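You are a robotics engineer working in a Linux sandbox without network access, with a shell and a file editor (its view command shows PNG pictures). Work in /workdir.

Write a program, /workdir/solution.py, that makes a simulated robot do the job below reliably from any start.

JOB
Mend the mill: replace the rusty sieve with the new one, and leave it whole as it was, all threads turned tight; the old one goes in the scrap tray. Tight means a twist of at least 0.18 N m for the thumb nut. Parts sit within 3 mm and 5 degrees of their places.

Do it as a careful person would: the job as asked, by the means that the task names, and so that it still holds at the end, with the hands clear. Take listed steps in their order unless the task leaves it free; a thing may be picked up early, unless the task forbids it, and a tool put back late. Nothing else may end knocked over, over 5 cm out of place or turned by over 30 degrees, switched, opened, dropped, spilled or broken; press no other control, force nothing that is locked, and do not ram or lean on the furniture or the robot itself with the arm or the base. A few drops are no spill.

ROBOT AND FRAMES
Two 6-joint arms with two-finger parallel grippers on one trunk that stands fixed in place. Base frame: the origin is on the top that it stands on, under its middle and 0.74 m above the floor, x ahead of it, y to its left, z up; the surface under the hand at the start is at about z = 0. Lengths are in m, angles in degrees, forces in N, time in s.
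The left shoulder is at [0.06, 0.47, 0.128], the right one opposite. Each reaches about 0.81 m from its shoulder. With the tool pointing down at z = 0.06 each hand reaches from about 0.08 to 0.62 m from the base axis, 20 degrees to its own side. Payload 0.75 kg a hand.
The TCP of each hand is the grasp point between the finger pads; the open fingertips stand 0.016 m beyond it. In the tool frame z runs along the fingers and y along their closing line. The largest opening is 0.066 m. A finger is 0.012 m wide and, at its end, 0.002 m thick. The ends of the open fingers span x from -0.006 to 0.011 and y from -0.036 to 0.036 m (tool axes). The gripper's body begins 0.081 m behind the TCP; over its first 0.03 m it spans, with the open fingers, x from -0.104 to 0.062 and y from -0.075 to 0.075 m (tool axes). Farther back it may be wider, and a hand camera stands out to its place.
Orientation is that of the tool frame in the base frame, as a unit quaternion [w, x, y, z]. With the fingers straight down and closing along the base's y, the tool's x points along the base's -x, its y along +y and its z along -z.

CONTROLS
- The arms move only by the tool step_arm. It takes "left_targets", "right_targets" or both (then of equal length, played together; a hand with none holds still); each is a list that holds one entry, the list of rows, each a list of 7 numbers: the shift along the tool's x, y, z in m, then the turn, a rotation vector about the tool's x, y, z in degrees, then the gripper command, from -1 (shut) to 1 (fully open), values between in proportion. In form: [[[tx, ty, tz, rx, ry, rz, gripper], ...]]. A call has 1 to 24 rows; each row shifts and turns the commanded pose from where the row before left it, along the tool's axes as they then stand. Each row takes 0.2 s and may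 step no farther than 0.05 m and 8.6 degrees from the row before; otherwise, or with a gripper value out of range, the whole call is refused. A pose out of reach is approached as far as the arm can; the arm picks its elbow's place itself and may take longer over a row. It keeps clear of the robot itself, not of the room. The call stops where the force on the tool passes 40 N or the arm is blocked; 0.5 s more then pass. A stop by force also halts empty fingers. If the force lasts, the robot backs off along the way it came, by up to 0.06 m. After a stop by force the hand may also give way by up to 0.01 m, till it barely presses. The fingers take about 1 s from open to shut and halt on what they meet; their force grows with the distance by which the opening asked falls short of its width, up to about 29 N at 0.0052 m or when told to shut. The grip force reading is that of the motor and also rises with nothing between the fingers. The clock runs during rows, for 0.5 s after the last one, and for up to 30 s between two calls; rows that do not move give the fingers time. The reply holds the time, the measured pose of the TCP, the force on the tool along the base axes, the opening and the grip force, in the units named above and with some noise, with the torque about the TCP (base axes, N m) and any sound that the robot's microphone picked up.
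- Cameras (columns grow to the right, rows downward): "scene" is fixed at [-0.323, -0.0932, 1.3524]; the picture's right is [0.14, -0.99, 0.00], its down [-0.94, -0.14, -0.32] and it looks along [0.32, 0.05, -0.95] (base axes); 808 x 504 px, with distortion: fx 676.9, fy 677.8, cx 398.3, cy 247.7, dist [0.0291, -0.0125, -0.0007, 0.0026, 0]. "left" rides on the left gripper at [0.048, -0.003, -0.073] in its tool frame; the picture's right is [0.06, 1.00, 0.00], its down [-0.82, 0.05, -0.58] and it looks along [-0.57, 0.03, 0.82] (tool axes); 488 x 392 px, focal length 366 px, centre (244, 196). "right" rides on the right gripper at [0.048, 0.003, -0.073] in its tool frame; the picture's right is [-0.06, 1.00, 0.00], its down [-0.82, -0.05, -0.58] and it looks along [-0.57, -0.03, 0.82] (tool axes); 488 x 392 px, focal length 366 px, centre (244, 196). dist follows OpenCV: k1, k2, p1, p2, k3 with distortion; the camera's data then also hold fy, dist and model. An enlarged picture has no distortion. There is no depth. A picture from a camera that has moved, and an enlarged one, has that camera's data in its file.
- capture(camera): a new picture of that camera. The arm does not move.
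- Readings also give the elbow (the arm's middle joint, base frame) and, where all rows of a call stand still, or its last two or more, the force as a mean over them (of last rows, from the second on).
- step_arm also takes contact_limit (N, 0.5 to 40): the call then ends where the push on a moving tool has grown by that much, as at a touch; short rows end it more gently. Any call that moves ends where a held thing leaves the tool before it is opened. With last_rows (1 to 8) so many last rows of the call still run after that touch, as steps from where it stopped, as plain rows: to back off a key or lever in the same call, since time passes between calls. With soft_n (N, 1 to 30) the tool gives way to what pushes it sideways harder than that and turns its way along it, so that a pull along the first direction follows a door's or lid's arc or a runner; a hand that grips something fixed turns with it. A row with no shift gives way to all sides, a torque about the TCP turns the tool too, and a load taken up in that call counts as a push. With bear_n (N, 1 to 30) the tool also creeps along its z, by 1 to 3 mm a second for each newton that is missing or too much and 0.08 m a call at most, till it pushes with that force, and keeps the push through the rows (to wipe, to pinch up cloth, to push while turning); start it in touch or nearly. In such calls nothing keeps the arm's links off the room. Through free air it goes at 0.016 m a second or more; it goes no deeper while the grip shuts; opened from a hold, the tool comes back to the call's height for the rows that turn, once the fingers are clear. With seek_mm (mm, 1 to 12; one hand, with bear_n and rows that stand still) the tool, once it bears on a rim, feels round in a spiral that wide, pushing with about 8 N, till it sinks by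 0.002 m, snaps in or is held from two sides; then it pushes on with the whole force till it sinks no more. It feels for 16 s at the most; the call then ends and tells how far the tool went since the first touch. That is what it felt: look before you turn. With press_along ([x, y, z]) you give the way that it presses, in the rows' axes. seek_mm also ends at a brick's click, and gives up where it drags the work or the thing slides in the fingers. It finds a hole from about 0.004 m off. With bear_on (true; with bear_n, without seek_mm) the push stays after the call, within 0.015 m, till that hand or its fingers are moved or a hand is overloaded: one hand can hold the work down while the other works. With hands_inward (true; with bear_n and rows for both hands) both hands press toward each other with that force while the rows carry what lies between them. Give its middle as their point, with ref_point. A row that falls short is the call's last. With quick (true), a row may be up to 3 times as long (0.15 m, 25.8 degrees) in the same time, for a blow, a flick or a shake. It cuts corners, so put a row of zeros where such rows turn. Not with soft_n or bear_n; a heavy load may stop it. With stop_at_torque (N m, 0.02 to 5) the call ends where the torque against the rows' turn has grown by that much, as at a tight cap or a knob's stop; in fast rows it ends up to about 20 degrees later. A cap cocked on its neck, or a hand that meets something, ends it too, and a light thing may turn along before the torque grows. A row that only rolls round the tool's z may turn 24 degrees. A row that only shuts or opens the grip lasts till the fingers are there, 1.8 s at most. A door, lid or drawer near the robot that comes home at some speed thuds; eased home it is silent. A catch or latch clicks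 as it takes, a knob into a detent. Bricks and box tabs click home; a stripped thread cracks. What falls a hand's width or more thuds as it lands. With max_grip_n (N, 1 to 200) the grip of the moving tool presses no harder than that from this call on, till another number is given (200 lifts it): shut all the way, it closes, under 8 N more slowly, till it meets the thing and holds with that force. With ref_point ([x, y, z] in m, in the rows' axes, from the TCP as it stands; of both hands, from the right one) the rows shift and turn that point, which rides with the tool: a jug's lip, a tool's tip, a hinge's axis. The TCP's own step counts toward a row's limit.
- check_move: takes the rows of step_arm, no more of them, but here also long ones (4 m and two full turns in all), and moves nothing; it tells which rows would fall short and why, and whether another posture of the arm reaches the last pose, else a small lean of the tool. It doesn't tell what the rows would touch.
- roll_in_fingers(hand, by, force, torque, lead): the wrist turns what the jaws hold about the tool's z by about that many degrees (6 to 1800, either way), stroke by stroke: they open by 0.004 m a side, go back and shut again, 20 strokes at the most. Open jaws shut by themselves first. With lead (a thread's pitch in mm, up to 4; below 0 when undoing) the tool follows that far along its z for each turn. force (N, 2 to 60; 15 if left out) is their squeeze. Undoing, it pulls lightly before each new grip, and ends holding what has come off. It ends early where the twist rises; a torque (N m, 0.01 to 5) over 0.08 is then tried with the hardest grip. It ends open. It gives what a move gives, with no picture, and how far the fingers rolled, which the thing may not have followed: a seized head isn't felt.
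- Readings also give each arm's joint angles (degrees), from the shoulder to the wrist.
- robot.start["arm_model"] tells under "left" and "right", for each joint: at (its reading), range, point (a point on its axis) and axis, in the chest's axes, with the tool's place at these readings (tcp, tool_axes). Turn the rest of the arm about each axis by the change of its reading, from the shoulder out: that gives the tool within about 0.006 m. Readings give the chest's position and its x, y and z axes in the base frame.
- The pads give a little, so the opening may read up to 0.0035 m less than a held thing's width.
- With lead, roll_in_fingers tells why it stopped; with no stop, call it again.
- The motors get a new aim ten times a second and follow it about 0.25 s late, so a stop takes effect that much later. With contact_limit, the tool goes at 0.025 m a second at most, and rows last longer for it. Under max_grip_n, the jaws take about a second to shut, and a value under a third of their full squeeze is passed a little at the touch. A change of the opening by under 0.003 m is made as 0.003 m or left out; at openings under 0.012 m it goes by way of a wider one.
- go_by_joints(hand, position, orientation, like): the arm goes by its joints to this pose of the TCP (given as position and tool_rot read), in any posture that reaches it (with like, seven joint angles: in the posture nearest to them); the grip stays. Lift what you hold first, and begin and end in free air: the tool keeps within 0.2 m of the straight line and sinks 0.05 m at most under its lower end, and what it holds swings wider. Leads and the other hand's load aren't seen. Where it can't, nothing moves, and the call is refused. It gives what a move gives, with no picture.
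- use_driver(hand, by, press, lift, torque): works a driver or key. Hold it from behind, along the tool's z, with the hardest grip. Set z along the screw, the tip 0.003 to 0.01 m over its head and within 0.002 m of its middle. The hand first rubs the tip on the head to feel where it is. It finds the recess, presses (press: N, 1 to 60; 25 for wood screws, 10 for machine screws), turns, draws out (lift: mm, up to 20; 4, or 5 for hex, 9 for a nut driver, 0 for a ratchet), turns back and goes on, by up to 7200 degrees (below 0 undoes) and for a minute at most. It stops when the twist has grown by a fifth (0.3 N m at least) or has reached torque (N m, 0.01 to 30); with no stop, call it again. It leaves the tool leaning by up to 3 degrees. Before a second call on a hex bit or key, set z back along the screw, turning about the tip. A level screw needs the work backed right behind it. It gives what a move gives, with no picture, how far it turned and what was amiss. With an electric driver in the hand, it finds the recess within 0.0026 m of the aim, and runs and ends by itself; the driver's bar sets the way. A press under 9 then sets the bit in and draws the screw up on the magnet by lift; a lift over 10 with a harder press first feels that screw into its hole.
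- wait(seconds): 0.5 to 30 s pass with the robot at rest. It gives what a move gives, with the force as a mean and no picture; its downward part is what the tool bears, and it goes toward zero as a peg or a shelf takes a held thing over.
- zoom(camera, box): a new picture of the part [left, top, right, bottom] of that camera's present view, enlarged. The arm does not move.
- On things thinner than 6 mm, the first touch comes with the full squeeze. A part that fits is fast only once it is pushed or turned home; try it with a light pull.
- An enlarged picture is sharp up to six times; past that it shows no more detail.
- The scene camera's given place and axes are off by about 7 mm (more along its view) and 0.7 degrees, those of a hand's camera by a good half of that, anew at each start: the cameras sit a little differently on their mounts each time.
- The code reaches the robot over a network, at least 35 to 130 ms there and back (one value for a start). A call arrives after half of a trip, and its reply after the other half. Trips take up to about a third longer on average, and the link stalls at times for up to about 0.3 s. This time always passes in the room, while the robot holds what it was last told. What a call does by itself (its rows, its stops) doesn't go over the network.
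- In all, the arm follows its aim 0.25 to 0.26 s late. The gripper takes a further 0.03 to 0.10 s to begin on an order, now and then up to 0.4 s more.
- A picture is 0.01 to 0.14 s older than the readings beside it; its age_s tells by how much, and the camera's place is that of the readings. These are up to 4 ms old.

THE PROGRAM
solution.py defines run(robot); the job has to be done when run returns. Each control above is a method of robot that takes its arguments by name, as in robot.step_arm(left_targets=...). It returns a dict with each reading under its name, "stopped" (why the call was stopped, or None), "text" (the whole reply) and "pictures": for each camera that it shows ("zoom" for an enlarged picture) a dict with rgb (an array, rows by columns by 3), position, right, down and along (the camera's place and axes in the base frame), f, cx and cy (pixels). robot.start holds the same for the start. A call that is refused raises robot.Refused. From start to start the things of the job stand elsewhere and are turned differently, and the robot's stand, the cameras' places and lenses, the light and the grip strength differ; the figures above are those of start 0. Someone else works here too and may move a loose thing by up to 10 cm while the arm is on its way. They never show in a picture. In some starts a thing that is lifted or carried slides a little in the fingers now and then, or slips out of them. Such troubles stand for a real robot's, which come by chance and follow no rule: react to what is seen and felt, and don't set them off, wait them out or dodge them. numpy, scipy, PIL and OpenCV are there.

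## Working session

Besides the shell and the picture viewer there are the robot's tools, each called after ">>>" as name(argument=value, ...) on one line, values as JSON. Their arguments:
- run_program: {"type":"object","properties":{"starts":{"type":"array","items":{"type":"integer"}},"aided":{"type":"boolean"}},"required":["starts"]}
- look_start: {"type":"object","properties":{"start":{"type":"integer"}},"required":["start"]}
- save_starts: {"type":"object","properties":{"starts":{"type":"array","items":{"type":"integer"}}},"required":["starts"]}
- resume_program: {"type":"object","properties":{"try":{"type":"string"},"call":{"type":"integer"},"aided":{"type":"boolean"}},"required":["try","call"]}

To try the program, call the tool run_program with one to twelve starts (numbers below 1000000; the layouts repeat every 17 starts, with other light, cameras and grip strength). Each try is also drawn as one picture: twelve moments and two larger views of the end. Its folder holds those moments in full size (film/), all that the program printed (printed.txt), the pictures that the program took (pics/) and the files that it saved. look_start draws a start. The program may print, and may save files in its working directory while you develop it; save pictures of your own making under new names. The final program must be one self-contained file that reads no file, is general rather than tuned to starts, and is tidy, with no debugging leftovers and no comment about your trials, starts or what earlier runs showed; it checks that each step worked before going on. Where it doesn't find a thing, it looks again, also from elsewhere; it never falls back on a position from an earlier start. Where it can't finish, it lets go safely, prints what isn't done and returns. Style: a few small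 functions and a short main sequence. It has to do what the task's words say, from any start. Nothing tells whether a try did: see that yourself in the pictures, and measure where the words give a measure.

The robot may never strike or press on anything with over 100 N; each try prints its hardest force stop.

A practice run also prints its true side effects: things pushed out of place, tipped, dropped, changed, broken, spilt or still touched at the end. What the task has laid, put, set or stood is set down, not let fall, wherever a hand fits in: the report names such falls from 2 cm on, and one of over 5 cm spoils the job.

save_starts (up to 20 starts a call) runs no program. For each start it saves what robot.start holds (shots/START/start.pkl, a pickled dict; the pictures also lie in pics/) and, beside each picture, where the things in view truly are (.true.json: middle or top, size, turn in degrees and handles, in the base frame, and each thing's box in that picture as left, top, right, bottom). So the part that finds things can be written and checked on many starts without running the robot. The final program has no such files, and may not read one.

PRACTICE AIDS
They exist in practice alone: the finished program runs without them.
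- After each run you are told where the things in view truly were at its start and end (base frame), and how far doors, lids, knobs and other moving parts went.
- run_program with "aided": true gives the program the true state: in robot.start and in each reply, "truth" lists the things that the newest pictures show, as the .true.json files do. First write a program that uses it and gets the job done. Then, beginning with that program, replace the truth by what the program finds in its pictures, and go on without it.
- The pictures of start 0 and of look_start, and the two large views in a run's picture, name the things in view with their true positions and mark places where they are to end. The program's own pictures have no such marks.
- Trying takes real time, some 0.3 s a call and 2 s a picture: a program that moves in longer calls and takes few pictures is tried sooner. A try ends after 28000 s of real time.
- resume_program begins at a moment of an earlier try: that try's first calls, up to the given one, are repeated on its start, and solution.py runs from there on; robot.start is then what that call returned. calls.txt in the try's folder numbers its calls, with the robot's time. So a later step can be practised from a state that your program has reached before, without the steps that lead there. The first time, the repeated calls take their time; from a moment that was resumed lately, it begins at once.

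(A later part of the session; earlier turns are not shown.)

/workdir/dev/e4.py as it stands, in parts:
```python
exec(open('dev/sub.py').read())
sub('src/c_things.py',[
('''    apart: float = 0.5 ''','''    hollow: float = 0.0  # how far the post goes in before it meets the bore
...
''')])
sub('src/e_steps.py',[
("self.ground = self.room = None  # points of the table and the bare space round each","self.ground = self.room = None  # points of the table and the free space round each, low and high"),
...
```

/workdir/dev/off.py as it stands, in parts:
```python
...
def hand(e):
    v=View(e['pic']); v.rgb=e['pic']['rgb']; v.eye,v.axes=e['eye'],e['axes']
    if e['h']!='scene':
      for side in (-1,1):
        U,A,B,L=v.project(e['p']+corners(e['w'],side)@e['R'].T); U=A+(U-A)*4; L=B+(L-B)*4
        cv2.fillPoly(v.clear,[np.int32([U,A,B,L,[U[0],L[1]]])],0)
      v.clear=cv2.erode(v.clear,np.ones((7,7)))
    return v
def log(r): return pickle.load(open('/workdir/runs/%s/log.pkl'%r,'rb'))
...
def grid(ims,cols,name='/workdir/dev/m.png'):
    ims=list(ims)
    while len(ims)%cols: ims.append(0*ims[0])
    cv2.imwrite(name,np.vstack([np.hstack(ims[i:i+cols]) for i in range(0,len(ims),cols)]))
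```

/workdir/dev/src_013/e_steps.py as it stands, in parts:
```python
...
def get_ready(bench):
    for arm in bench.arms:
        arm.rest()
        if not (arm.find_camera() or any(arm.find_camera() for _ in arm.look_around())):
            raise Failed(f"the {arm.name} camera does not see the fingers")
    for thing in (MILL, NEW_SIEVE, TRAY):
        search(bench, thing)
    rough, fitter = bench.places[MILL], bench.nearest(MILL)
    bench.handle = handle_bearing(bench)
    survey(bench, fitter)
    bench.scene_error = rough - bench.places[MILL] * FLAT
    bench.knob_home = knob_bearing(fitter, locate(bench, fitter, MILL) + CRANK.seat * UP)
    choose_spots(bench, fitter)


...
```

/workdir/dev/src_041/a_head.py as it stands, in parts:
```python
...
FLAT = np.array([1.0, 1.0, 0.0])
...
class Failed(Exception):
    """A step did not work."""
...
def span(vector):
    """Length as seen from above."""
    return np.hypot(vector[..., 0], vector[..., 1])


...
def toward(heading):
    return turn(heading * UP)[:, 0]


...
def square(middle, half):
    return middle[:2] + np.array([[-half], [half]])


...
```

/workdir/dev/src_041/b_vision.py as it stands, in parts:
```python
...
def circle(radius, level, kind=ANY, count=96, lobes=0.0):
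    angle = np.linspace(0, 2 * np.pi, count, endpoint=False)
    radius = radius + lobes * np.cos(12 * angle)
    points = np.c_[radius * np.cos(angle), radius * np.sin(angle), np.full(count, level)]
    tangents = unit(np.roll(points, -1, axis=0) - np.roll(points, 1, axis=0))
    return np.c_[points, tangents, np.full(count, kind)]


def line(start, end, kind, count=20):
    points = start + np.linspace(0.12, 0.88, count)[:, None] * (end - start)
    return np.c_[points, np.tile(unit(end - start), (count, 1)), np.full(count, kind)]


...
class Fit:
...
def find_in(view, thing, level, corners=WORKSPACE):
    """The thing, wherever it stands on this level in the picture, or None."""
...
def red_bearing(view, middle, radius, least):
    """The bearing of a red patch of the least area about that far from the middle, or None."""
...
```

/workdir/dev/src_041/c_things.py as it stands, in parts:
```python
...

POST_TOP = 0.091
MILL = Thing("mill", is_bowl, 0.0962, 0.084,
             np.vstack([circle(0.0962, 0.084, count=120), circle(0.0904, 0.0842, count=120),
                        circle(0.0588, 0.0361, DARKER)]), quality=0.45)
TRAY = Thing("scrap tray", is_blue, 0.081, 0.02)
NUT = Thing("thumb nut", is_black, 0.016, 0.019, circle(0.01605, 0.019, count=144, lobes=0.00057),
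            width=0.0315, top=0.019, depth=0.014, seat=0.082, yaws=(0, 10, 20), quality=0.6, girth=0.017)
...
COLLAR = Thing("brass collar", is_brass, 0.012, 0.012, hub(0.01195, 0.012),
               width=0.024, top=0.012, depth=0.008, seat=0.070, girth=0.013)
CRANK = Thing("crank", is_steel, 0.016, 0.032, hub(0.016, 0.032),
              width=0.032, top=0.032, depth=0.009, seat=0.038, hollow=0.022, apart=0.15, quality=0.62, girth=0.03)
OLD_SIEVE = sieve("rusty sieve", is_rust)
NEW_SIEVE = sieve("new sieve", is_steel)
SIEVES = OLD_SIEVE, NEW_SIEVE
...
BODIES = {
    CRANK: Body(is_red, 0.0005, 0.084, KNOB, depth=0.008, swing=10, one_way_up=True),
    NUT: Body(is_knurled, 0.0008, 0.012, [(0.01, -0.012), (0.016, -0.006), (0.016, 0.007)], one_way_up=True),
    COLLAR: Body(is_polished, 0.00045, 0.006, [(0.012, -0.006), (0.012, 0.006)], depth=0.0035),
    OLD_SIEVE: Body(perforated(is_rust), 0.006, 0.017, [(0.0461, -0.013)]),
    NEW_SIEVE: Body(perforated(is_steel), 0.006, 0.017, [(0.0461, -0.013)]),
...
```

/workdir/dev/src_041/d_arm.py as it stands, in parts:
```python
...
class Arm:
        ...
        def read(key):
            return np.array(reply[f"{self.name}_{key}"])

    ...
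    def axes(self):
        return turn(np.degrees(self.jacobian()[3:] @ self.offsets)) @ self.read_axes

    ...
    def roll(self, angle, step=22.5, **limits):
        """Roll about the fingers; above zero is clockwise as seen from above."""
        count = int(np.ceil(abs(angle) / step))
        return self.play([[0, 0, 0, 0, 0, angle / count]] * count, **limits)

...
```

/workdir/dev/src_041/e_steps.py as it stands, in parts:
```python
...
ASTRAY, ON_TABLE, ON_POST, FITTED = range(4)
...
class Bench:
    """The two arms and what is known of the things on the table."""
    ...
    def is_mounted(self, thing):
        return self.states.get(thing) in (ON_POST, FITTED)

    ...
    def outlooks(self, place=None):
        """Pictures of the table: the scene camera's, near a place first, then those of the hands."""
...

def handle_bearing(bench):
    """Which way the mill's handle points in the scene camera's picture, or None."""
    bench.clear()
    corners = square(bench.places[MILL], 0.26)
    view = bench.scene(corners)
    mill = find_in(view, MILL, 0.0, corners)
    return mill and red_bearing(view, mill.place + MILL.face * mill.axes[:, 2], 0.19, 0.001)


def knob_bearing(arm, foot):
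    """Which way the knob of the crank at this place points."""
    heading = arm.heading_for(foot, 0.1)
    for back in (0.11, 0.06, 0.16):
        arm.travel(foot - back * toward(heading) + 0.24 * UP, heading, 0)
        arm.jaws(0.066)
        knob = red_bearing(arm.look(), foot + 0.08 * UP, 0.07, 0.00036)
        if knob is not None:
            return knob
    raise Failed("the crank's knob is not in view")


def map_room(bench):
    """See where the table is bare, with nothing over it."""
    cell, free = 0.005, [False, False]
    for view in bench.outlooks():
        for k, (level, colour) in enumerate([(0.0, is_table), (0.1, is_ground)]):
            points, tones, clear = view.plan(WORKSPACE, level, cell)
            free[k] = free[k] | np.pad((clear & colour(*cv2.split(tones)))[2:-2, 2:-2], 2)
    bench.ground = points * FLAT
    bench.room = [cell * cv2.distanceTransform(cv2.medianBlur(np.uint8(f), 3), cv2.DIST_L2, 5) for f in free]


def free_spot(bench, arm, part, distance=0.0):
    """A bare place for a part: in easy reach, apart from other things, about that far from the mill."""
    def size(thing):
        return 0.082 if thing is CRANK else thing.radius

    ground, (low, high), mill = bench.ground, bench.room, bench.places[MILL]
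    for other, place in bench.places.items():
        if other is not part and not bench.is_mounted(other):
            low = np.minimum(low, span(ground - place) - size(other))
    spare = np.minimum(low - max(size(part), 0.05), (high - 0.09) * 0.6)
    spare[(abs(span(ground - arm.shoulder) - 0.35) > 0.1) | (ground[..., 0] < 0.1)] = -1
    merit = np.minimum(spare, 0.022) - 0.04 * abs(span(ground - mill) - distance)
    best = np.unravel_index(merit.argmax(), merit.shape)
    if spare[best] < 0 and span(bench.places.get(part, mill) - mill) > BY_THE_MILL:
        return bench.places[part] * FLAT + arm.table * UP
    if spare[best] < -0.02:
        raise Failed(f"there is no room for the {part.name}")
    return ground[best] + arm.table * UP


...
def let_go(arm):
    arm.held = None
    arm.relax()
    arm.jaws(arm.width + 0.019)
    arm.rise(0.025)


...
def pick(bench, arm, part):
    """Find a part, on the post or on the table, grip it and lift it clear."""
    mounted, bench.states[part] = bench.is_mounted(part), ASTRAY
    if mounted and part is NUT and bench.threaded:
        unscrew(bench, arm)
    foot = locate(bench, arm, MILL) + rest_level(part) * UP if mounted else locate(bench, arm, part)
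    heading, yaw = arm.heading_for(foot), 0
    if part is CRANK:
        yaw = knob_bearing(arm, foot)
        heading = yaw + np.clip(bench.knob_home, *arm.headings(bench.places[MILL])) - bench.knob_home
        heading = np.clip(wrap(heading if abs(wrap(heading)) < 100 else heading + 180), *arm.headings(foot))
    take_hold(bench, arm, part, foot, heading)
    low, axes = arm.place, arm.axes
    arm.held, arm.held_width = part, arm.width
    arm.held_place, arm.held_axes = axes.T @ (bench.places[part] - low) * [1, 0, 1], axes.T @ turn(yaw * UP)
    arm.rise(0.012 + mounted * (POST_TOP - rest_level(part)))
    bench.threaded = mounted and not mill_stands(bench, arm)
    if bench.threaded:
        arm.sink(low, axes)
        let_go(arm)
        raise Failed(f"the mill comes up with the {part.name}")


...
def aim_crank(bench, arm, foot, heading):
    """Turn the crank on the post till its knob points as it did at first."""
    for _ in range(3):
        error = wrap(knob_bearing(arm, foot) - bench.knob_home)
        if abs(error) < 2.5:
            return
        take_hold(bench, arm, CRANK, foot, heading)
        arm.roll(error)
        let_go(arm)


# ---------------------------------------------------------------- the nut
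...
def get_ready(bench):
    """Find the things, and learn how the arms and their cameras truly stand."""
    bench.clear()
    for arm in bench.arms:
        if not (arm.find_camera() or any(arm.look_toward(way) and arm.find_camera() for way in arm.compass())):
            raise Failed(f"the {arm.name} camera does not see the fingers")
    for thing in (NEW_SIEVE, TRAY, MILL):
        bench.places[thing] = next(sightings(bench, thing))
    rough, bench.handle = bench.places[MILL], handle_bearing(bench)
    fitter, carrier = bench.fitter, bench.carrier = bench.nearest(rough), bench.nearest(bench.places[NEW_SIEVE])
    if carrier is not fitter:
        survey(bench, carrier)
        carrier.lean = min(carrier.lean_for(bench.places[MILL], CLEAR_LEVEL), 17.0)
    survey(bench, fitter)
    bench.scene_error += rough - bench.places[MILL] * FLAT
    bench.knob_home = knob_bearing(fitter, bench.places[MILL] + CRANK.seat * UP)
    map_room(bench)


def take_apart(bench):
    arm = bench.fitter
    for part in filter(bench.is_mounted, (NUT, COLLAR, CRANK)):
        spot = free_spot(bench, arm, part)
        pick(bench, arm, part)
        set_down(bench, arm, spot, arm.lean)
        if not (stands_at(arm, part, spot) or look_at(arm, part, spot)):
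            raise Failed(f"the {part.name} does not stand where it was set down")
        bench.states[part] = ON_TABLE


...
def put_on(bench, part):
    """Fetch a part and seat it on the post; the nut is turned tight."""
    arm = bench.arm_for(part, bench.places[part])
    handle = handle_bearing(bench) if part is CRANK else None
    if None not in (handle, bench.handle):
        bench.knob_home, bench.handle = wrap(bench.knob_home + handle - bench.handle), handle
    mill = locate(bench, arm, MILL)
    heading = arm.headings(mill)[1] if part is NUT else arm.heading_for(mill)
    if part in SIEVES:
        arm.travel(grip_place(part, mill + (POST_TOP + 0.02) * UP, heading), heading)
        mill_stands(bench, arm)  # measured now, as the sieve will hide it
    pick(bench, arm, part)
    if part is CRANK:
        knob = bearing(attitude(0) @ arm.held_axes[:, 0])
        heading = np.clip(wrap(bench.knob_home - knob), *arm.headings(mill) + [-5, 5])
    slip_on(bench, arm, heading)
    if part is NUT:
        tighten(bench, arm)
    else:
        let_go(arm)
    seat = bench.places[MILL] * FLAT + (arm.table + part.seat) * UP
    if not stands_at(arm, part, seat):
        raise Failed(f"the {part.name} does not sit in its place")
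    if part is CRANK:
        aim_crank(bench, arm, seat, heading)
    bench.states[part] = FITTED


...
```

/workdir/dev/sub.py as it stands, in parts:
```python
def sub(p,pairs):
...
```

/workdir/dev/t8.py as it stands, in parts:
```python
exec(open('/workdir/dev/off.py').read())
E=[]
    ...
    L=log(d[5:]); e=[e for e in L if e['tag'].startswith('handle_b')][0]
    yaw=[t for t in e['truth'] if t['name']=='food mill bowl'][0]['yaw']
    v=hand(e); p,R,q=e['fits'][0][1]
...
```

```bash
cd /workdir && sed -n '72,110p;261,312p' runs/041_start57/printed.txt | cut -c1-330
```

```text
 132.1 #122 . . . < meet_nut left -90 0.08304 = 0.08356
 136.5 #125 . . . < roll left -171.4 = None twist -0.06 push 9 w 0.0308
 140.8 #128 . . . < roll left 170.7 = None twist -0.06 push -4 w 0.0456
 140.8 #129 . . . . < fit_thing thumb nut [184.2  45.2  83. ] = Fit([183.5  43.7  83.3] tilt 0.1 q 0.90 seen 1.00) pic 43 true [184  48  84] yaw -138.0 tilt 0
 140.8 #129 . . . . < sink left [183.6  43.6 104.3] = None 1.0,2.0,1.9|4,-5 0.3,0.8,2.6|7,-3 -0.9,0.2,3.1|9,-1 -0.6,-0.6,0.7|7,-2
 143.7 #132 . . . < meet_nut left -90 0.08356 = 0.08387
 148.0 #135 . . . < roll left -170.8 = None twist -0.07 push 10 w 0.0308
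 152.2 #138 . . . < roll left 170.6 = None twist -0.01 push -4 w 0.0456
 152.2 #139 . . . . < fit_thing thumb nut [183.6  43.6  83.3] = Fit([183.7  42.9  84.2] tilt 0.2 q 0.87 seen 1.00) pic 44 true [184  47  85] yaw 31.0 tilt 0
 152.2 #139 . . . . < sink left [183.6  42.9 105.2] = None 1.2,1.7,2.9|6,-3 0.2,0.5,3.4|9,-1 -0.1,-0.2,0.5|8,-1
 155.0 #142 . . . < meet_nut left -90 0.08387 = 0.08475
 159.4 #145 . . . < roll left -170.9 = None twist -0.08 push 7 w 0.0285
 163.6 #148 . . . < roll left 169.8 = None twist -0.01 push -2 w 0.0456
 163.6 #149 . . . . < fit_thing thumb nut [183.6  42.9  84.2] = Fit([182.9  40.5  83.8] tilt 0.1 q 0.28 seen 1.00) pic 45 true [183  39  85] yaw -166.0 tilt 0
 163.6 #149 . . . . FAILED the thumb nut is not on the post
Mishap: the thumb nut is not on the post.
 163.6 #149 ATTEMPT 1 2
 163.6 #149 > back_off 
 169.5 #154 . < rise left 0.025 = None 0.6,2.3,0.9|2,-1 -0.3,1.1,0.8|3,-1 -0.3,0.3,1.2|5,-2 0.1,-1.3,-14.8|-13,-9 -0.2,-0.5,-3.7|-11,-9 -0.9,1.0,1.5|-13,-9
 174.2 #156 > retrieve thumb nut
 174.2 #156 . > locate left mill
 178.3 #159 . . < find_in mill -0.0002632 = Fit([183.2  37.5  -0.9] tilt 0.3 q 0.68 seen 0.98) pic 46 true [196  86   0] yaw -107.0 tilt 0
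 178.3 #159 . < locate left mill = [183.4  37.1  -0.9]
 178.3 #159 . > stands_at left thumb nut [183.4  37.1  88.6]
 178.3 #160 . . < fit_thing thumb nut [183.4  37.1  88.6] = Fit([183.2  38.1  85.8] tilt 0.1 q 0.84 seen 1.00) pic 47 true [183  39  85] yaw -166.0 tilt 0
 178.3 #160 . < stands_at left thumb nut [183.4  37.1  88.6] = True
 178.3 #160 > take_apart 
 178.3 #160 . > free_spot left thumb nut
 178.3 #160 . < free_spot left thumb nut = [295.  380.   -0.3]
 178.3 #160 . > pick left thumb nut
 178.3 #160 . . > unscrew left
 178.3 #160 . . . . > locate left mill
 179.5 #162 . . . . . < find_in mill -0.0002632 = Fit([182.9  37.4  -0.9] tilt 0.4 q 0.70 seen 0.98) pic 48 true [196  86   0] yaw -107.0 tilt 0
 179.5 #162 . . . . < locate left mill = [183.2  37.   -0.9]
 183.8 #166 . . . . < fit_thing thumb nut [183.2  37.   84.1] = Fit([182.8  35.5  84.1] tilt 0.2 q 0.77 seen 1.00) pic 49 true [183  39  85] yaw -166.0 tilt 0
 191.0 #173 . . . . < sink left [182.8  35.5 105.1] = None -0.2,0.1,27.7|11,4 -0.8,-0.7,16.9|11,6 -0.9,-0.5,7.7|11,7 -1.0,-0.3,3.6|11,7 -0.6,0.2,2.1|12,6 -0.4,0.5,0.9|13,8 -0.1,-0.2,-1.5|11,5
 193.6 #176 . . . < meet_nut left -90 0.085 = 0.08498
 197.8 #179 . . . < roll left -170.7 = None twist 0.00 push 10 w 0.0289
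 202.0 #182 . . . < roll left 170.3 = None twist 0.05 push 1 w 0.0460
 570.4 #514 > put_on crank
 570.4 #514 . > handle_bearing 
 577.3 #518 . . < find_in mill 0 = Fit([182.9  31.5 -25.9] tilt 0.3 q 1.00 seen 1.00) pic 87 true [194  82   0] yaw -105.0 tilt 0
 577.3 #518 . < handle_bearing  = 101.9
 577.3 #518 . > locate left mill
 581.7 #521 . . < find_in mill -0.0002632 = Fit([182.8  32.3  -1. ] tilt 0.1 q 0.89 seen 0.98) pic 88 true [194  82   0] yaw -105.0 tilt 0
 581.7 #521 . < locate left mill = [182.9  32.2  -1. ]
 581.7 #521 . > pick left crank
 581.7 #521 . . > locate left crank
 584.8 #523 . . . < find_in crank -0.0002632 = Fit([249.8 287.6  -0.2] tilt 0.0 q 0.67 seen 1.00) pic 89 true [249 277   0] yaw -85.0 tilt 0
 588.4 #526 . . . < find_in crank -0.0002632 = Fit([249.9 288.9   0.6] tilt 0.0 q 0.70 seen 1.00) pic 90 true [249 277   0] yaw -85.0 tilt 0
 588.4 #526 . . < locate left crank = [249.9 288.9   0.6]
 588.4 #526 . . > knob_bearing left [249.9 288.9   0.6]
 591.7 #529 . . < knob_bearing left [249.9 288.9   0.6] = -81.92
 596.6 #533 . . < fit_thing crank [249.9 288.9   0.6] = Fit([250.3 288.4  -0.1] tilt 0.1 q 0.80 seen 1.00) pic 92 true [249 277   0] yaw -85.0 tilt 0
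 602.1 #538 . . < sink left [251.9 286.5  38.9] = None 0.1,-0.6,22.3|5,8 0.7,-0.8,11.1|5,6 0.7,-0.3,4.3|5,7 0.3,0.0,2.0|5,6 0.1,-0.3,0.4|5,8
 605.8 #541 . . < rise left 0.012 = None -1.5,0.3,-3.8|-5,-13 -0.7,-0.3,1.5|-5,-12
 605.8 #541 . > slip_on left -89.66
 610.8 #545 . . < fit_thing crank [184.   29.6 132.4] = Fit([183.9  29.5 131.9] tilt 1.2 q 0.88 seen 0.74) pic 93 true [176  24 131] yaw -125.0 tilt 2
 610.8 #545 . . hold [ 2.7  0.  38.9] -> [ 2.8  0.1 39.4] w 0.0308 tilt [-0.8 -0.1  0. ]
 610.8 #545 . . > mill_stands left
 610.8 #546 . . . < fit_thing mill [182.9  32.2  -0.3] = Fit([181.9  31.4  -0.7] tilt 0.1 q 0.68 seen 0.24) pic 94 true [194  82   0] yaw -105.0 tilt 0
 610.8 #546 . . < mill_stands left = True
 619.1 #553 . . < sink left [182.   28.7 111.8] = None 1.1,-1.5,46.6|9,6 1.3,-0.5,35.1|11,5 0.9,-0.2,23.6|12,6 0.5,-0.1,12.0|11,5 -0.1,0.5,5.2|12,5 -0.1,-0.4,2.9|12,4 -0.3,-1.1,0.6|12,2
 625.5 #560 . . < sink left [182.   28.7 103.8] = None 0.0,-0.9,-0.8|9,0 -0.2,0.7,-3.3|3,3 -0.5,0.7,-1.4|-1,-8 0.6,-1.5,6.8|7,2 0.3,-1.1,5.1|8,5 0.2,0.0,1.9|7,4 0.3,0.0,-0.2|9,4
 632.1 #567 . . < sink left [182.   28.7  76.8] = None 0.4,-0.3,18.3|11,5 0.5,-0.2,8.6|11,6 0.4,0.2,3.9|13,4 0.4,-0.1,1.9|12,5 0.7,-0.4,1.5|14,7 0.6,-0.7,1.0|16,12 0.6,-0.6,0.5|17,16
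 636.9 #571 . < rise left 0.025 = None -0.4,-1.0,-13.2|-11,-9 0.4,-0.5,-2.4|-11,-9
 636.9 #571 . > stands_at left crank [182.   31.4  37.7]
 636.9 #572 . . < fit_thing crank [182.   31.4  37.7] = Fit([181.8  29.8  37.7] tilt 0.1 q 0.82 seen 1.00) pic 95 true [174  22  38] yaw -121.0 tilt 1
 636.9 #572 . < stands_at left crank [182.   31.4  37.7] = True
 636.9 #572 . > aim_crank left [182.   31.4  37.7] -89.66
 636.9 #572 . . > knob_bearing left [182.   31.4  37.7]
 641.0 #576 . . < knob_bearing left [182.   31.4  37.7] = -119.5
 646.4 #581 . . < fit_thing crank [182.   31.4  37.7] = Fit([182.1  30.   37.8] tilt 0.1 q 0.82 seen 1.00) pic 97 true [174  22  38] yaw -121.0 tilt 1
 651.8 #586 . . < sink left [182.2  27.5  76.8] = None -0.0,-1.0,26.8|11,6 0.1,-0.9,14.3|11,5 0.2,-0.8,7.4|12,7 -0.1,0.2,2.9|12,6 0.0,-0.0,0.3|11,6
 653.9 #588 . . < roll left 3.59 = None twist 0.07 push 10 w 0.0293
 660.0 #593 . . < rise left 0.025 = None -0.5,1.6,-15.4|-11,-8 0.0,-0.8,-4.3|-13,-8 -0.2,-0.4,-0.0|-14,-10
 660.0 #593 . . > knob_bearing left [182.   31.4  37.7]
 664.0 #597 . . < knob_bearing left [182.   31.4  37.7] = -114.8
 668.1 #601 . . < fit_thing crank [182.   31.4  37.7] = Fit([181.9  30.6  37.5] tilt 0.0 q 0.78 seen 1.00) pic 99 true [174  22  38] yaw -116.0 tilt 1
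 673.5 #606 . . < sink left [181.9  28.1  76.5] = None 1.0,-1.5,27.2|13,7 -0.1,-1.7,16.2|11,6 -0.5,-0.1,7.4|13,5 -0.4,0.3,3.2|11,7 0.3,-0.0,0.6|11,4
 675.6 #608 . . < roll left 8.289 = None twist 0.06 push 6 w 0.0289
 681.5 #613 . . < rise left 0.025 = None -0.4,-0.2,-14.6|-11,-7 -0.5,0.3,-3.2|-11,-8 -0.7,0.5,1.2|-11,-10
 681.5 #613 . . > knob_bearing left [182.   31.4  37.7]
 685.4 #617 . . < knob_bearing left [182.   31.4  37.7] = -118
 689.6 #621 . . < fit_thing crank [182.   31.4  37.7] = Fit([182.1  30.3  37.9] tilt 0.0 q 0.82 seen 1.00) pic 101 true [174  22  38] yaw -120.0 tilt 1
 696.0 #627 . . < sink left [182.1  27.8  76.9] = None -0.0,0.8,29.0|13,6 0.6,-0.4,17.9|11,7 0.6,0.2,9.0|11,7 0.7,-0.6,5.0|12,6 0.7,-0.3,2.4|11,6 0.4,0.7,-0.1|12,5
 700.6 #632 . . < roll left 5.1 = None twist 0.02 push -1 w 0.0289
 706.4 #637 . . < rise left 0.025 = None -1.0,0.7,-1.4|9,3 -1.1,1.8,-1.4|6,-3 -0.6,-0.2,1.0|7,-2 0.4,-1.1,-15.8|-13,-8 -0.1,-0.2,-4.0|-11,-9 -0.4,0.6,0.4|-13,-9
 706.4 #637 > put_on brass collar
 706.4 #637 . > locate left mill
 710.6 #641 . . < find_in mill -0.0002632 = Fit([182.2  31.9  -1.1] tilt 0.1 q 0.85 seen 0.98) pic 102 true [194  82   0] yaw -105.0 tilt 0
```

```bash
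cd /workdir && python3 - <<'EOF'
exec(open('dev/sub.py').read())
sub('src/e_steps.py',[
(('def handle_bearing(bench):','def knob_bearing('),'''def handle_bearing(bench):
    """Which way the mill's handle points."""
    mill = bench.places[MILL]
    for view in bench.outlooks(mill):
        fit = find_in(view, MILL, 0.0, square(mill, 0.2)) or Fit(mill, np.eye(3), 0.0, 0.0)
        handle = red_bearing(view, fit.place + HANDLE_LEVEL * fit.axes[:, 2], 0.17, 0.001)
        if handle is not None:
            return handle
    raise Failed("the mill's handle was not found")


'''),
('''    for other, place in bench.places.items():
        if other is not part and not bench.is_mounted(other):
''','''    handle = toward(bench.handle) * np.clip((ground - mill) @ toward(bench.handle), 0, HANDLE_END)[..., None]
    high = np.min([high, span(ground - mill) - MILL.radius, span(ground - mill - handle) - 0.012], axis=0)
    for other, place in bench.places.items():
        if other is not part and not bench.is_mounted(other):
'''),
('''        arm.roll(error)
        let_go(arm)
''','''        arm.roll(error)
        heading = arm.heading
        let_go(arm)
'''),
('''    rough, bench.handle = bench.places[MILL], handle_bearing(bench)
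''','''    rough = bench.places[MILL]
'''),
('''    map_room(bench)


def take_apart''','''    bench.handle = handle_bearing(bench)
    map_room(bench)


def take_apart'''),
('''    handle = handle_bearing(bench) if part is CRANK else None
    if None not in (handle, bench.handle):
        bench.knob_home''','''    if part is CRANK:
        handle = handle_bearing(bench)
        bench.knob_home'''),
])
sub('src/c_things.py',[('POST_TOP = 0.091\n','POST_TOP = 0.091\nHANDLE_LEVEL, HANDLE_END = 0.075, 0.21\n')])
EOF
cat dev/sub.py; grep -n "def handle_bearing" -A14 src/e_steps.py
cat > dev/room.py <<'EOF'
exec(open('/workdir/dev/off.py').read())
exec(open('/workdir/src/d_arm.py').read()); exec(open('/workdir/src/e_steps.py').read())
import types
ims=[]
for r in ['033_start%d'%k for k in range(34,46)]+['041_start%d'%k for k in range(46,58)]:
    L=log(r); b=Bench.__new__(Bench); b.outlooks=lambda:[hand(e) for e in L if e['tag'].startswith('map_room')]
    T={t['name']:t for e in L[:8] for t in e['truth']}
    b.places={k:np.array(T[n]['centre'])*FLAT for k,n in ((MILL,'rusty sieve'),(NEW_SIEVE,'new sieve'),(TRAY,'scrap tray')) if n in T}
    b.states={p:ON_TABLE if p is NEW_SIEVE else ON_POST for p in BODIES}; b.handle=T['food mill bowl']['yaw']+205; mill=b.places[MILL]
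    map_room(b); arm=types.SimpleNamespace(shoulder=np.array([.06,.47*np.sign(mill[1]),0]),table=0)
    lo,hi=b.room; g=b.ground
    im=np.uint8(np.dstack([(lo>0)*120,(hi>0)*120,0*lo])); o=[]
    cell=lambda q:tuple(map(int,np.unravel_index(span(g-q).argmin(),lo.shape)))
    cv2.line(im,cell(mill)[::-1],cell(mill+.21*toward(b.handle))[::-1],(0,0,255),3); cv2.circle(im,cell(mill)[::-1],19,(0,0,255),1)
    for part in (NUT,COLLAR,CRANK):
        try: q=free_spot(b,arm,part)
        except Failed as e: o.append(str(e)); continue
        b.places[part]=q; b.states[part]=ON_TABLE; c=cell(q); a=q-mill
        h=span(a-toward(b.handle)*np.clip(a@toward(b.handle),0,.21))
        o.append('%3.0f,%4.0f lo%3.0f hi%3.0f h%3.0f m%3.0f o%3.0f'%(*q[:2]*1e3,lo[c]*1e3,hi[c]*1e3,h*1e3,span(a)*1e3,min(span(q-p) for k,p in b.places.items() if k is not part)*1e3))
        cv2.circle(im,c[::-1],int((.082 if part is CRANK else part.radius)/.005),(255,255,255),1)
    print(r[9:],' | '.join(o)); ims.append(cv2.resize(im.transpose(1,0,2)[::-1,::-1],(325,200)))
grid(ims,4)
EOF
python3 dev/room.py
```

```text
def sub(p,pairs):
    s=open(p).read()
    for a,b in pairs:
        if isinstance(a,tuple):
            i=s.index(a[0]); j=s.index(a[1],i) if a[1] else len(s); s=s[:i]+b+s[j:]
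        else:
            assert s.count(a)==1,(p,a,s.count(a)); s=s.replace(a,b)
    open(p,'w').write(s)
152:def handle_bearing(bench):
153-    """Which way the mill's handle points."""
154-    mill = bench.places[MILL]
155-    for view in bench.outlooks(mill):
156-        fit = find_in(view, MILL, 0.0, square(mill, 0.2)) or Fit(mill, np.eye(3), 0.0, 0.0)
157-        handle = red_bearing(view, fit.place + HANDLE_LEVEL * fit.axes[:, 2], 0.17, 0.001)
158-        if handle is not None:
159-            return handle
160-    raise Failed("the mill's handle was not found")
161-
162-
163-def knob_bearing(arm, foot):
164-    """Which way the knob of the crank at this place points."""
165-    heading = arm.heading_for(foot, 0.1)
166-    for back in (0.11, 0.06, 0.16):
34 240, 295 lo144 hi135 h158 m225 o225 | 315, 345 lo145 hi130 h249 m295 o 90 | 310, 465 lo145 hi142 h317 m407 o120
35 285,-355 lo110 hi 95 h108 m294 o294 | 190,-255 lo129 hi 84 h102 m179 o138 | 100,-220 lo116 hi 76 h157 m171 o 97
36 335, 420 lo126 hi124 h239 m390 o390 | 335, 500 lo123 hi110 h298 m466 o 80 | 255, 300 lo102 hi 92 h107 m251 o144
37 255, 250 lo147 hi127 h140 m224 o224 | 315, 315 lo143 hi132 h220 m306 o 88 | 310, 435 lo135 hi145 h285 m417 o120
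38 285, 280 lo161 hi136 h160 m223 o223 | 375, 295 lo123 hi131 h247 m278 o 91 | 300, 400 lo155 hi195 h232 m342 o121
39 275, 270 lo143 hi129 h143 m226 o226 | 360, 305 lo122 hi128 h234 m300 o 92 | 305, 410 lo135 hi160 h228 m367 o119
40 290, 370 lo137 hi128 h164 m338 o338 | 325, 450 lo160 hi126 h246 m425 o 87 | 395, 365 lo105 hi 99 h249 m379 o105
41 265, 275 lo109 hi130 h141 m262 o262 | 335, 330 lo104 hi129 h227 m339 o 89 | 310, 445 lo145 hi135 h279 m437 o118
42 305,-370 lo 72 hi146 h368 m368 o159 | 385,-410 lo140 hi127 h436 m436 o 89 | 315,-485 lo135 hi100 h481 m481 o103
43 340, 450 lo132 hi115 h320 m390 o390 | 250, 280 lo115 hi 99 h154 m199 o192 | 310, 545 lo 95 hi 95 h362 m470 o100
44 240, 255 lo154 hi128 h154 m226 o226 | 320, 295 lo165 hi130 h243 m298 o 89 | 335, 410 lo131 hi120 h308 m406 o116
45 295, 295 lo 95 hi127 h224 m300 o300 | 230, 230 lo119 hi116 h139 m216 o 92 | 390, 370 lo140 hi128 h342 m411 o121
46 205, 265 lo147 hi111 h127 m208 o208 | 310, 500 lo130 hi127 h344 m463 o257 | 255, 195 lo106 hi 70 h142 m163 o 86
47 305, 415 lo102 hi129 h268 m360 o360 | 240, 275 lo112 hi115 h132 m211 o154 | 325, 525 lo115 hi112 h363 m472 o112
48 370,-265 lo 76 hi129 h230 m230 o166 | 395,-350 lo 72 hi175 h308 m308 o 89 | 380,-470 lo104 hi175 h399 m399 o121
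49 260, 285 lo165 hi128 h174 m223 o223 | 350, 295 lo124 hi130 h246 m260 o 91 | 300, 400 lo158 hi158 h283 m343 o116
50 235, 235 lo177 hi129 h148 m223 o223 | 260, 315 lo137 hi120 h217 m305 o 84 | 310, 445 lo130 hi128 h345 m442 o139
51 240, 295 lo144 hi134 h158 m225 o225 | 310, 350 lo149 hi130 h247 m297 o 89 | 325, 465 lo129 hi126 h328 m411 o116
52 190,-255 lo127 hi 87 h102 m179 o179 | 275,-340 lo121 hi 88 h 96 m277 o120 | 100,-220 lo116 hi 80 h157 m171 o 97
53 285, 310 lo110 hi127 h139 m269 o269 | 355, 365 lo103 hi133 h225 m348 o 89 | 325, 480 lo134 hi125 h276 m443 o119
54 250, 265 lo172 hi127 h141 m237 o237 | 300, 340 lo158 hi129 h218 m324 o 90 | 315, 455 lo150 hi150 h303 m438 o116
55 285, 280 lo160 hi151 h160 m223 o223 | 375, 270 lo102 hi128 h236 m258 o 91 | 300, 400 lo141 hi161 h232 m342 o121
56 265, 290 lo163 hi127 h139 m241 o241 | 350, 325 lo144 hi130 h230 m310 o 92 | 310, 435 lo142 hi130 h248 m392 o117
57 300, 385 lo144 hi128 h181 m355 o355 | 335, 465 lo133 hi120 h264 m442 o 87 | 405, 370 lo103 hi 96 h260 m389 o106
```

View /workdir/dev/m.png

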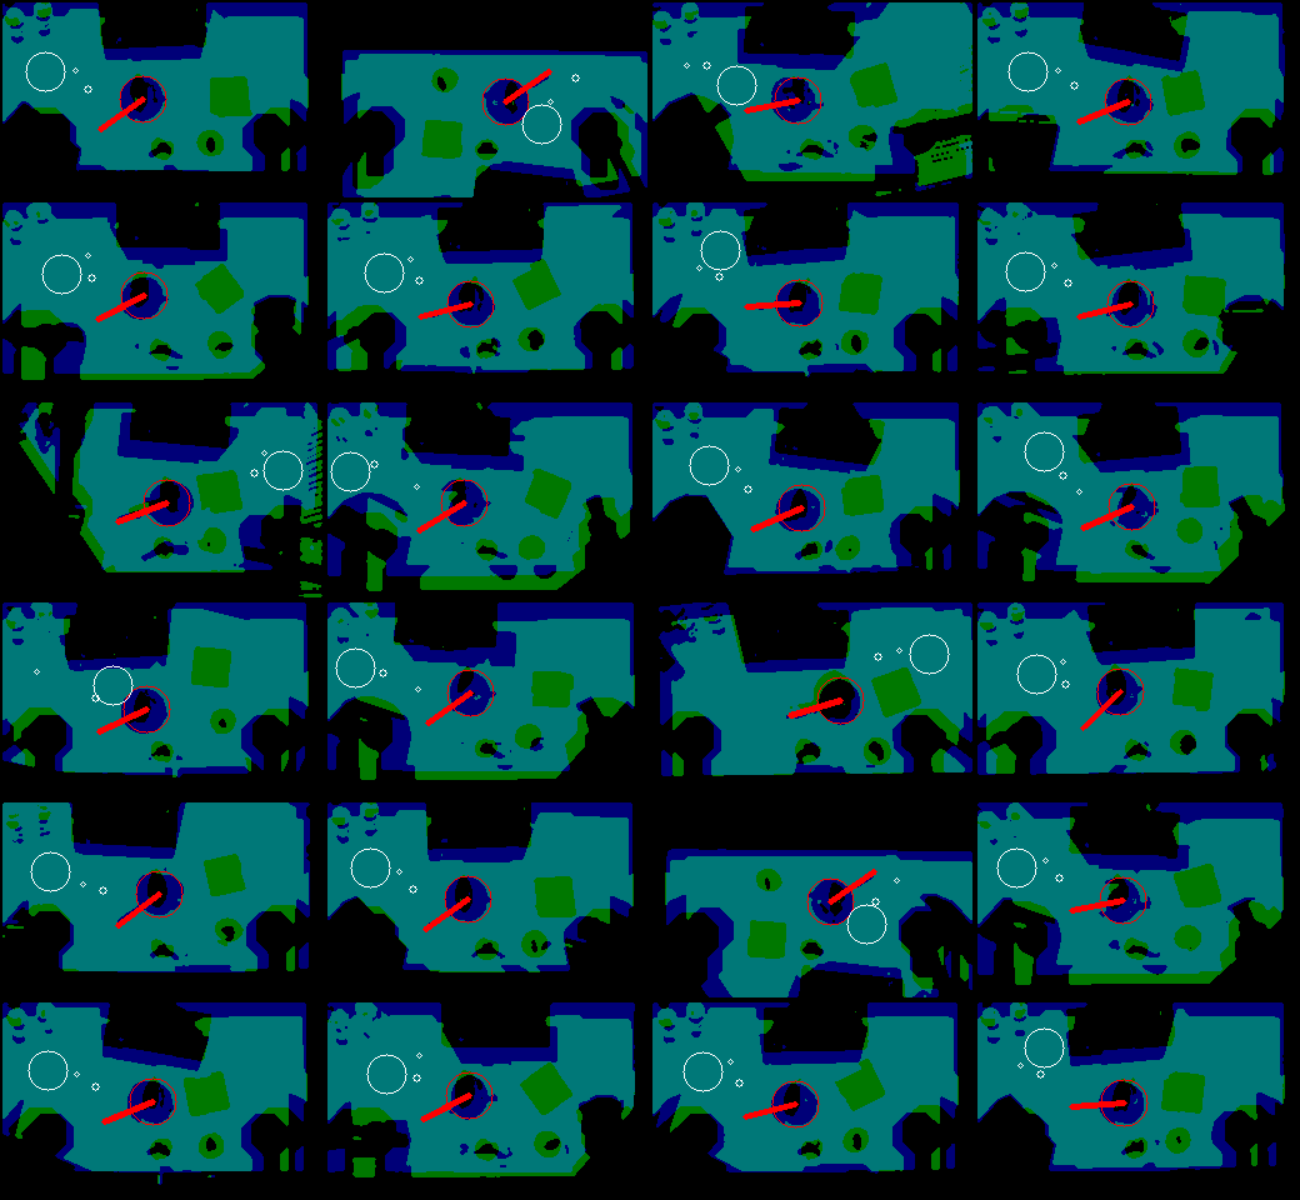

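```bash
cd /workdir && grep -h "< free_spot" runs/033_start35/printed.txt runs/041_start52/printed.txt runs/041_start46/printed.txt; python3 - <<'EOF'
exec(open('dev/sub.py').read())
sub('src/e_steps.py',[
(('def free_spot(','    spare = np.minimum('),'''def free_spot(bench, arm, part, distance=0.0, reserved=()):
    """A bare place for a part: in easy reach, apart from other things, about that far from the mill."""
    def size(thing):
        return 0.082 if thing is CRANK else thing.radius

    ground, (low, high), mill = bench.ground, bench.room, bench.places[MILL]
    handle = toward(bench.handle) * np.clip((ground - mill) @ toward(bench.handle), 0, HANDLE_END)[..., None]
    high = np.min([high, span(ground - mill) - MILL.radius, span(ground - mill - handle) - 0.012], axis=0)
    loose = [(other, place) for other, place in bench.places.items() if not bench.is_mounted(other)]
    for other, place in [*loose, *reserved]:
        if other is not part:
            low = np.minimum(low, span(ground - place) - size(other))
'''),
('''    arm = bench.fitter
    for part in filter(bench.is_mounted, (NUT, COLLAR, CRANK)):
        spot = free_spot(bench, arm, part)
        pick(''','''    arm, spots = bench.fitter, []
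    for part in filter(bench.is_mounted, (CRANK, COLLAR, NUT)):
        spots.insert(0, (part, free_spot(bench, arm, part, reserved=spots)))
    for part, spot in spots:
        pick('''),
])
sub('dev/room.py',[('(NUT,COLLAR,CRANK):','(CRANK,COLLAR,NUT):')])
EOF
python3 dev/room.py
```

```text
  73.0 #75 . < free_spot right thumb nut = [ 285. -345.   -0.]
 273.1 #242 . < free_spot right brass collar = [ 200. -260.   -0.]
 312.7 #279 . < free_spot right crank = [ 100. -220.   -0.]
  70.2 #74 . < free_spot right thumb nut = [ 200.  -260.     0.1]
 256.7 #242 . < free_spot right brass collar = [ 275.  -340.     0.1]
 296.5 #280 . < free_spot right crank = [ 100.  -220.     0.1]
 615.9 #595 . . < free_spot right brass collar = [ 275.  -340.     0.1]
 652.4 #631 . . < free_spot right crank = [ 100.  -220.     0.1]
 704.7 #685 . . < free_spot right thumb nut 0.35 = [ 200.  -260.     0.1]
  76.2 #78 . < free_spot left thumb nut = [205.  265.   -0.8]
 304.0 #291 . < free_spot left brass collar = [310.  495.   -0.8]
 348.0 #330 . < free_spot left crank = [255.  190.   -0.8]
34 240, 295 lo144 hi135 h158 m225 o225 | 330, 420 lo166 hi134 h304 m370 o154 | 385, 355 lo122 hi124 h312 m336 o 85
35 285,-355 lo110 hi 95 h108 m294 o294 | 190,-255 lo129 hi 84 h102 m179 o138 | 100,-220 lo116 hi 76 h157 m171 o 97
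36 335, 420 lo126 hi124 h239 m390 o390 | 255, 300 lo102 hi 92 h107 m251 o144 | 260, 240 lo125 hi 85 h 99 m195 o 60
37 255, 250 lo147 hi127 h140 m224 o224 | 385, 335 lo110 hi131 h292 m357 o155 | 320, 390 lo154 hi146 h262 m378 o 85
38 285, 280 lo161 hi136 h160 m223 o223 | 395, 390 lo168 hi130 h308 m369 o156 | 320, 430 lo169 hi171 h267 m377 o 85
39 275, 270 lo143 hi129 h143 m226 o226 | 400, 360 lo170 hi127 h288 m368 o154 | 310, 420 lo138 hi165 h238 m378 o108
40 290, 370 lo137 hi128 h164 m338 o338 | 330, 510 lo130 hi109 h298 m483 o146 | 260, 230 lo118 hi 76 h 87 m196 o143
41 265, 275 lo109 hi130 h141 m262 o262 | 350, 405 lo176 hi127 h280 m414 o155 | 325, 485 lo155 hi127 h320 m480 o 84
42 320,-400 lo105 hi141 h401 m401 o193 | 455,-440 lo135 hi103 h497 m497 o141 | 415,-495 lo125 hi 91 h526 m526 o 68
43 340, 450 lo132 hi115 h320 m390 o390 | 250, 280 lo115 hi 99 h154 m199 o192 | 275, 335 lo118 hi 85 h204 m259 o 60
44 240, 255 lo154 hi128 h154 m226 o226 | 390, 295 lo151 hi130 h308 m340 o155 | 345, 370 lo150 hi134 h296 m375 o 87
45 295, 310 lo107 hi127 h230 m314 o314 | 410, 415 lo135 hi128 h382 m460 o156 | 350, 465 lo125 hi119 h365 m478 o 78
46 205, 265 lo147 hi111 h127 m208 o208 | 310, 500 lo130 hi127 h344 m463 o257 | 370, 480 lo 97 hi 94 h376 m468 o 63
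47 310, 420 lo106 hi130 h275 m366 o366 | 240, 275 lo112 hi115 h132 m211 o161 | 270, 230 lo117 hi 80 h131 m172 o 54
48 405,-270 lo106 hi130 h260 m260 o195 | 385,-425 lo 75 hi184 h363 m363 o156 | 310,-475 lo 80 hi170 h377 m377 o 90
49 260, 285 lo165 hi128 h174 m223 o223 | 400, 345 lo165 hi124 h317 m328 o152 | 325, 425 lo178 hi128 h318 m373 o110
50 235, 235 lo177 hi129 h148 m223 o223 | 310, 445 lo130 hi128 h345 m442 o223 | 310, 525 lo115 hi115 h410 m520 o 80
51 240, 295 lo144 hi134 h158 m225 o225 | 330, 420 lo154 hi133 h304 m370 o154 | 380, 355 lo125 hi120 h308 m333 o 82
52 190,-255 lo127 hi 87 h102 m179 o179 | 280,-345 lo115 hi 82 h 99 m283 o127 | there is no room for the thumb nut
53 285, 310 lo110 hi127 h139 m269 o269 | 325, 460 lo135 hi129 h261 m424 o155 | 415, 380 lo110 hi110 h286 m392 o120
54 250, 265 lo172 hi127 h141 m237 o237 | 355, 380 lo162 hi127 h285 m382 o156 | 310, 455 lo145 hi152 h300 m437 o 87
55 285, 280 lo160 hi151 h160 m223 o223 | 320, 430 lo155 hi134 h267 m377 o154 | 415, 355 lo175 hi122 h310 m350 o121
56 265, 290 lo163 hi127 h139 m241 o241 | 415, 330 lo140 hi125 h294 m354 o155 | 320, 435 lo152 hi134 h255 m396 o142
57 300, 385 lo144 hi128 h181 m355 o355 | 325, 525 lo115 hi108 h308 m496 o142 | 265, 205 lo110 hi 75 h 91 m175 o175
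```

View /workdir/dev/m.png

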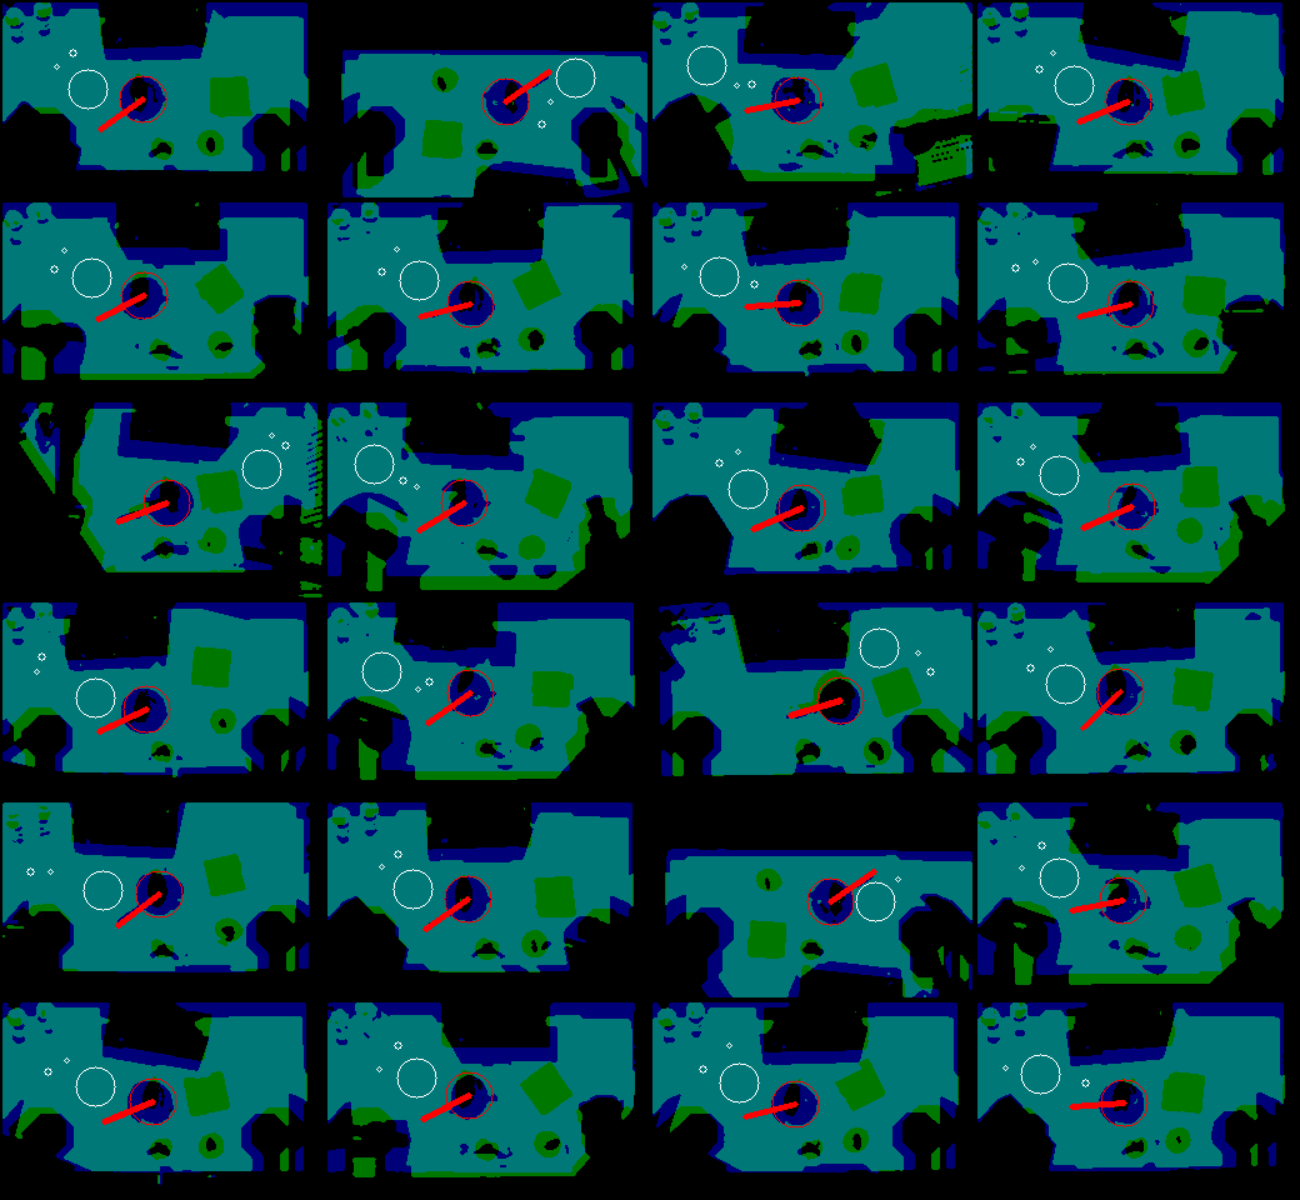

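```bash
cd /workdir && python3 - <<'EOF'
exec(open('dev/sub.py').read())
sub('src/e_steps.py',[
(('    spare = np.minimum(low - max','    merit = '),'''    spare = np.min([low - max(size(part), 0.05), (high - 0.09) * 0.6,
                    0.12 - abs(span(ground - arm.shoulder) - 0.34), ground[..., 0] - 0.08], axis=0)
'''),
])
sub('dev/room.py',[("m%3.0f o%3.0f'%(","m%3.0f o%3.0f s%3.0f'%("),("if k is not part)*1e3))","if k is not part)*1e3,span(q-arm.shoulder)*1e3))")])
EOF
python3 dev/room.py
```

```text
34 230, 295 lo137 hi133 h150 m224 o224 s244 | 375, 355 lo124 hi127 h303 m331 o157 s335 | 320, 420 lo156 hi144 h296 m367 o 85 s265
35 270,-365 lo125 hi110 h121 m299 o299 s235 |  85,-240 lo130 hi100 h180 m196 o196 s231 | 175,-265 lo135 hi 96 h120 m190 o 93 s235
36 335, 420 lo126 hi124 h239 m390 o390 s280 | 255, 300 lo102 hi 92 h107 m251 o144 s259 | 260, 240 lo125 hi 85 h 99 m195 o 60 s305
37 255, 250 lo147 hi127 h140 m224 o224 s294 | 385, 335 lo110 hi131 h292 m357 o155 s352 | 320, 390 lo154 hi146 h262 m378 o 85 s272
38 285, 280 lo161 hi136 h160 m223 o223 s294 | 395, 390 lo168 hi130 h308 m369 o156 s344 | 300, 435 lo148 hi176 h255 m376 o105 s243
39 275, 270 lo143 hi129 h143 m226 o226 s294 | 400, 360 lo170 hi127 h288 m368 o154 s357 | 310, 420 lo138 hi165 h238 m378 o108 s255
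40 280, 365 lo131 hi128 h153 m330 o330 s244 | 330, 500 lo140 hi113 h290 m474 o144 s272 |  75, 190 lo105 hi 83 h100 m179 o179 s280
41 265, 275 lo109 hi130 h141 m262 o262 s283 | 350, 405 lo176 hi127 h280 m414 o155 s297 | 325, 485 lo155 hi127 h320 m480 o 84 s265
42 320,-400 lo105 hi141 h401 m401 o193 s269 | 455,-440 lo135 hi103 h497 m497 o141 s396 | 415,-495 lo125 hi 91 h526 m526 o 68 s356
43 340, 450 lo132 hi115 h320 m390 o390 s281 | 250, 280 lo115 hi 99 h154 m199 o192 s269 | 275, 335 lo118 hi 85 h204 m259 o 60 s254
44 240, 255 lo154 hi128 h154 m226 o226 s280 | 390, 295 lo151 hi130 h308 m340 o155 s374 | 345, 370 lo150 hi134 h296 m375 o 87 s302
45 295, 310 lo107 hi127 h230 m314 o314 s284 | 410, 415 lo135 hi128 h382 m460 o156 s354 | 350, 465 lo125 hi119 h365 m478 o 78 s290
46 200, 280 lo141 hi120 h128 m222 o222 s236 | 305, 500 lo131 hi131 h341 m461 o244 s247 | 370, 480 lo 97 hi 94 h376 m468 o 68 s310
47 310, 420 lo106 hi130 h275 m366 o366 s255 | 240, 275 lo112 hi115 h132 m211 o161 s265 | 270, 230 lo117 hi 80 h131 m172 o 54 s319
48 405,-270 lo106 hi130 h260 m260 o195 s399 | 385,-425 lo 75 hi184 h363 m363 o156 s328 | 310,-475 lo 80 hi170 h377 m377 o 90 s250
49 260, 285 lo165 hi128 h174 m223 o223 s272 | 400, 345 lo165 hi124 h317 m328 o152 s362 | 325, 425 lo178 hi128 h318 m373 o110 s269
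50 235, 235 lo177 hi129 h148 m223 o223 s293 | 305, 440 lo125 hi127 h338 m436 o217 s247 | 310, 520 lo120 hi119 h406 m516 o 80 s255
51 230, 295 lo137 hi132 h150 m224 o224 s244 | 370, 360 lo132 hi127 h302 m333 o154 s329 | 315, 425 lo139 hi141 h295 m370 o 85 s259
52  90,-245 lo115 hi105 h179 m197 o197 s227 | 245,-340 lo121 hi100 h111 m269 o182 s226 | 215,-290 lo133 hi 85 h101 m215 o 58 s238
53 285, 310 lo110 hi127 h139 m269 o269 s276 | 325, 460 lo135 hi129 h261 m424 o155 s265 | 415, 380 lo110 hi110 h286 m392 o120 s366
54 250, 265 lo172 hi127 h141 m237 o237 s280 | 355, 380 lo162 hi127 h285 m382 o156 s308 | 305, 450 lo140 hi151 h293 m430 o 86 s246
55 285, 280 lo160 hi151 h160 m223 o223 s294 | 300, 435 lo135 hi153 h255 m376 o156 s243 | 415, 355 lo175 hi122 h310 m350 o140 s373
56 265, 290 lo163 hi127 h139 m241 o241 s273 | 415, 330 lo140 hi125 h294 m354 o155 s382 | 320, 435 lo152 hi134 h255 m396 o142 s262
57 290, 385 lo135 hi130 h174 m352 o352 s245 | 325, 525 lo115 hi108 h308 m496 o144 s271 |  80, 200 lo111 hi 85 h 94 m184 o184 s271
```

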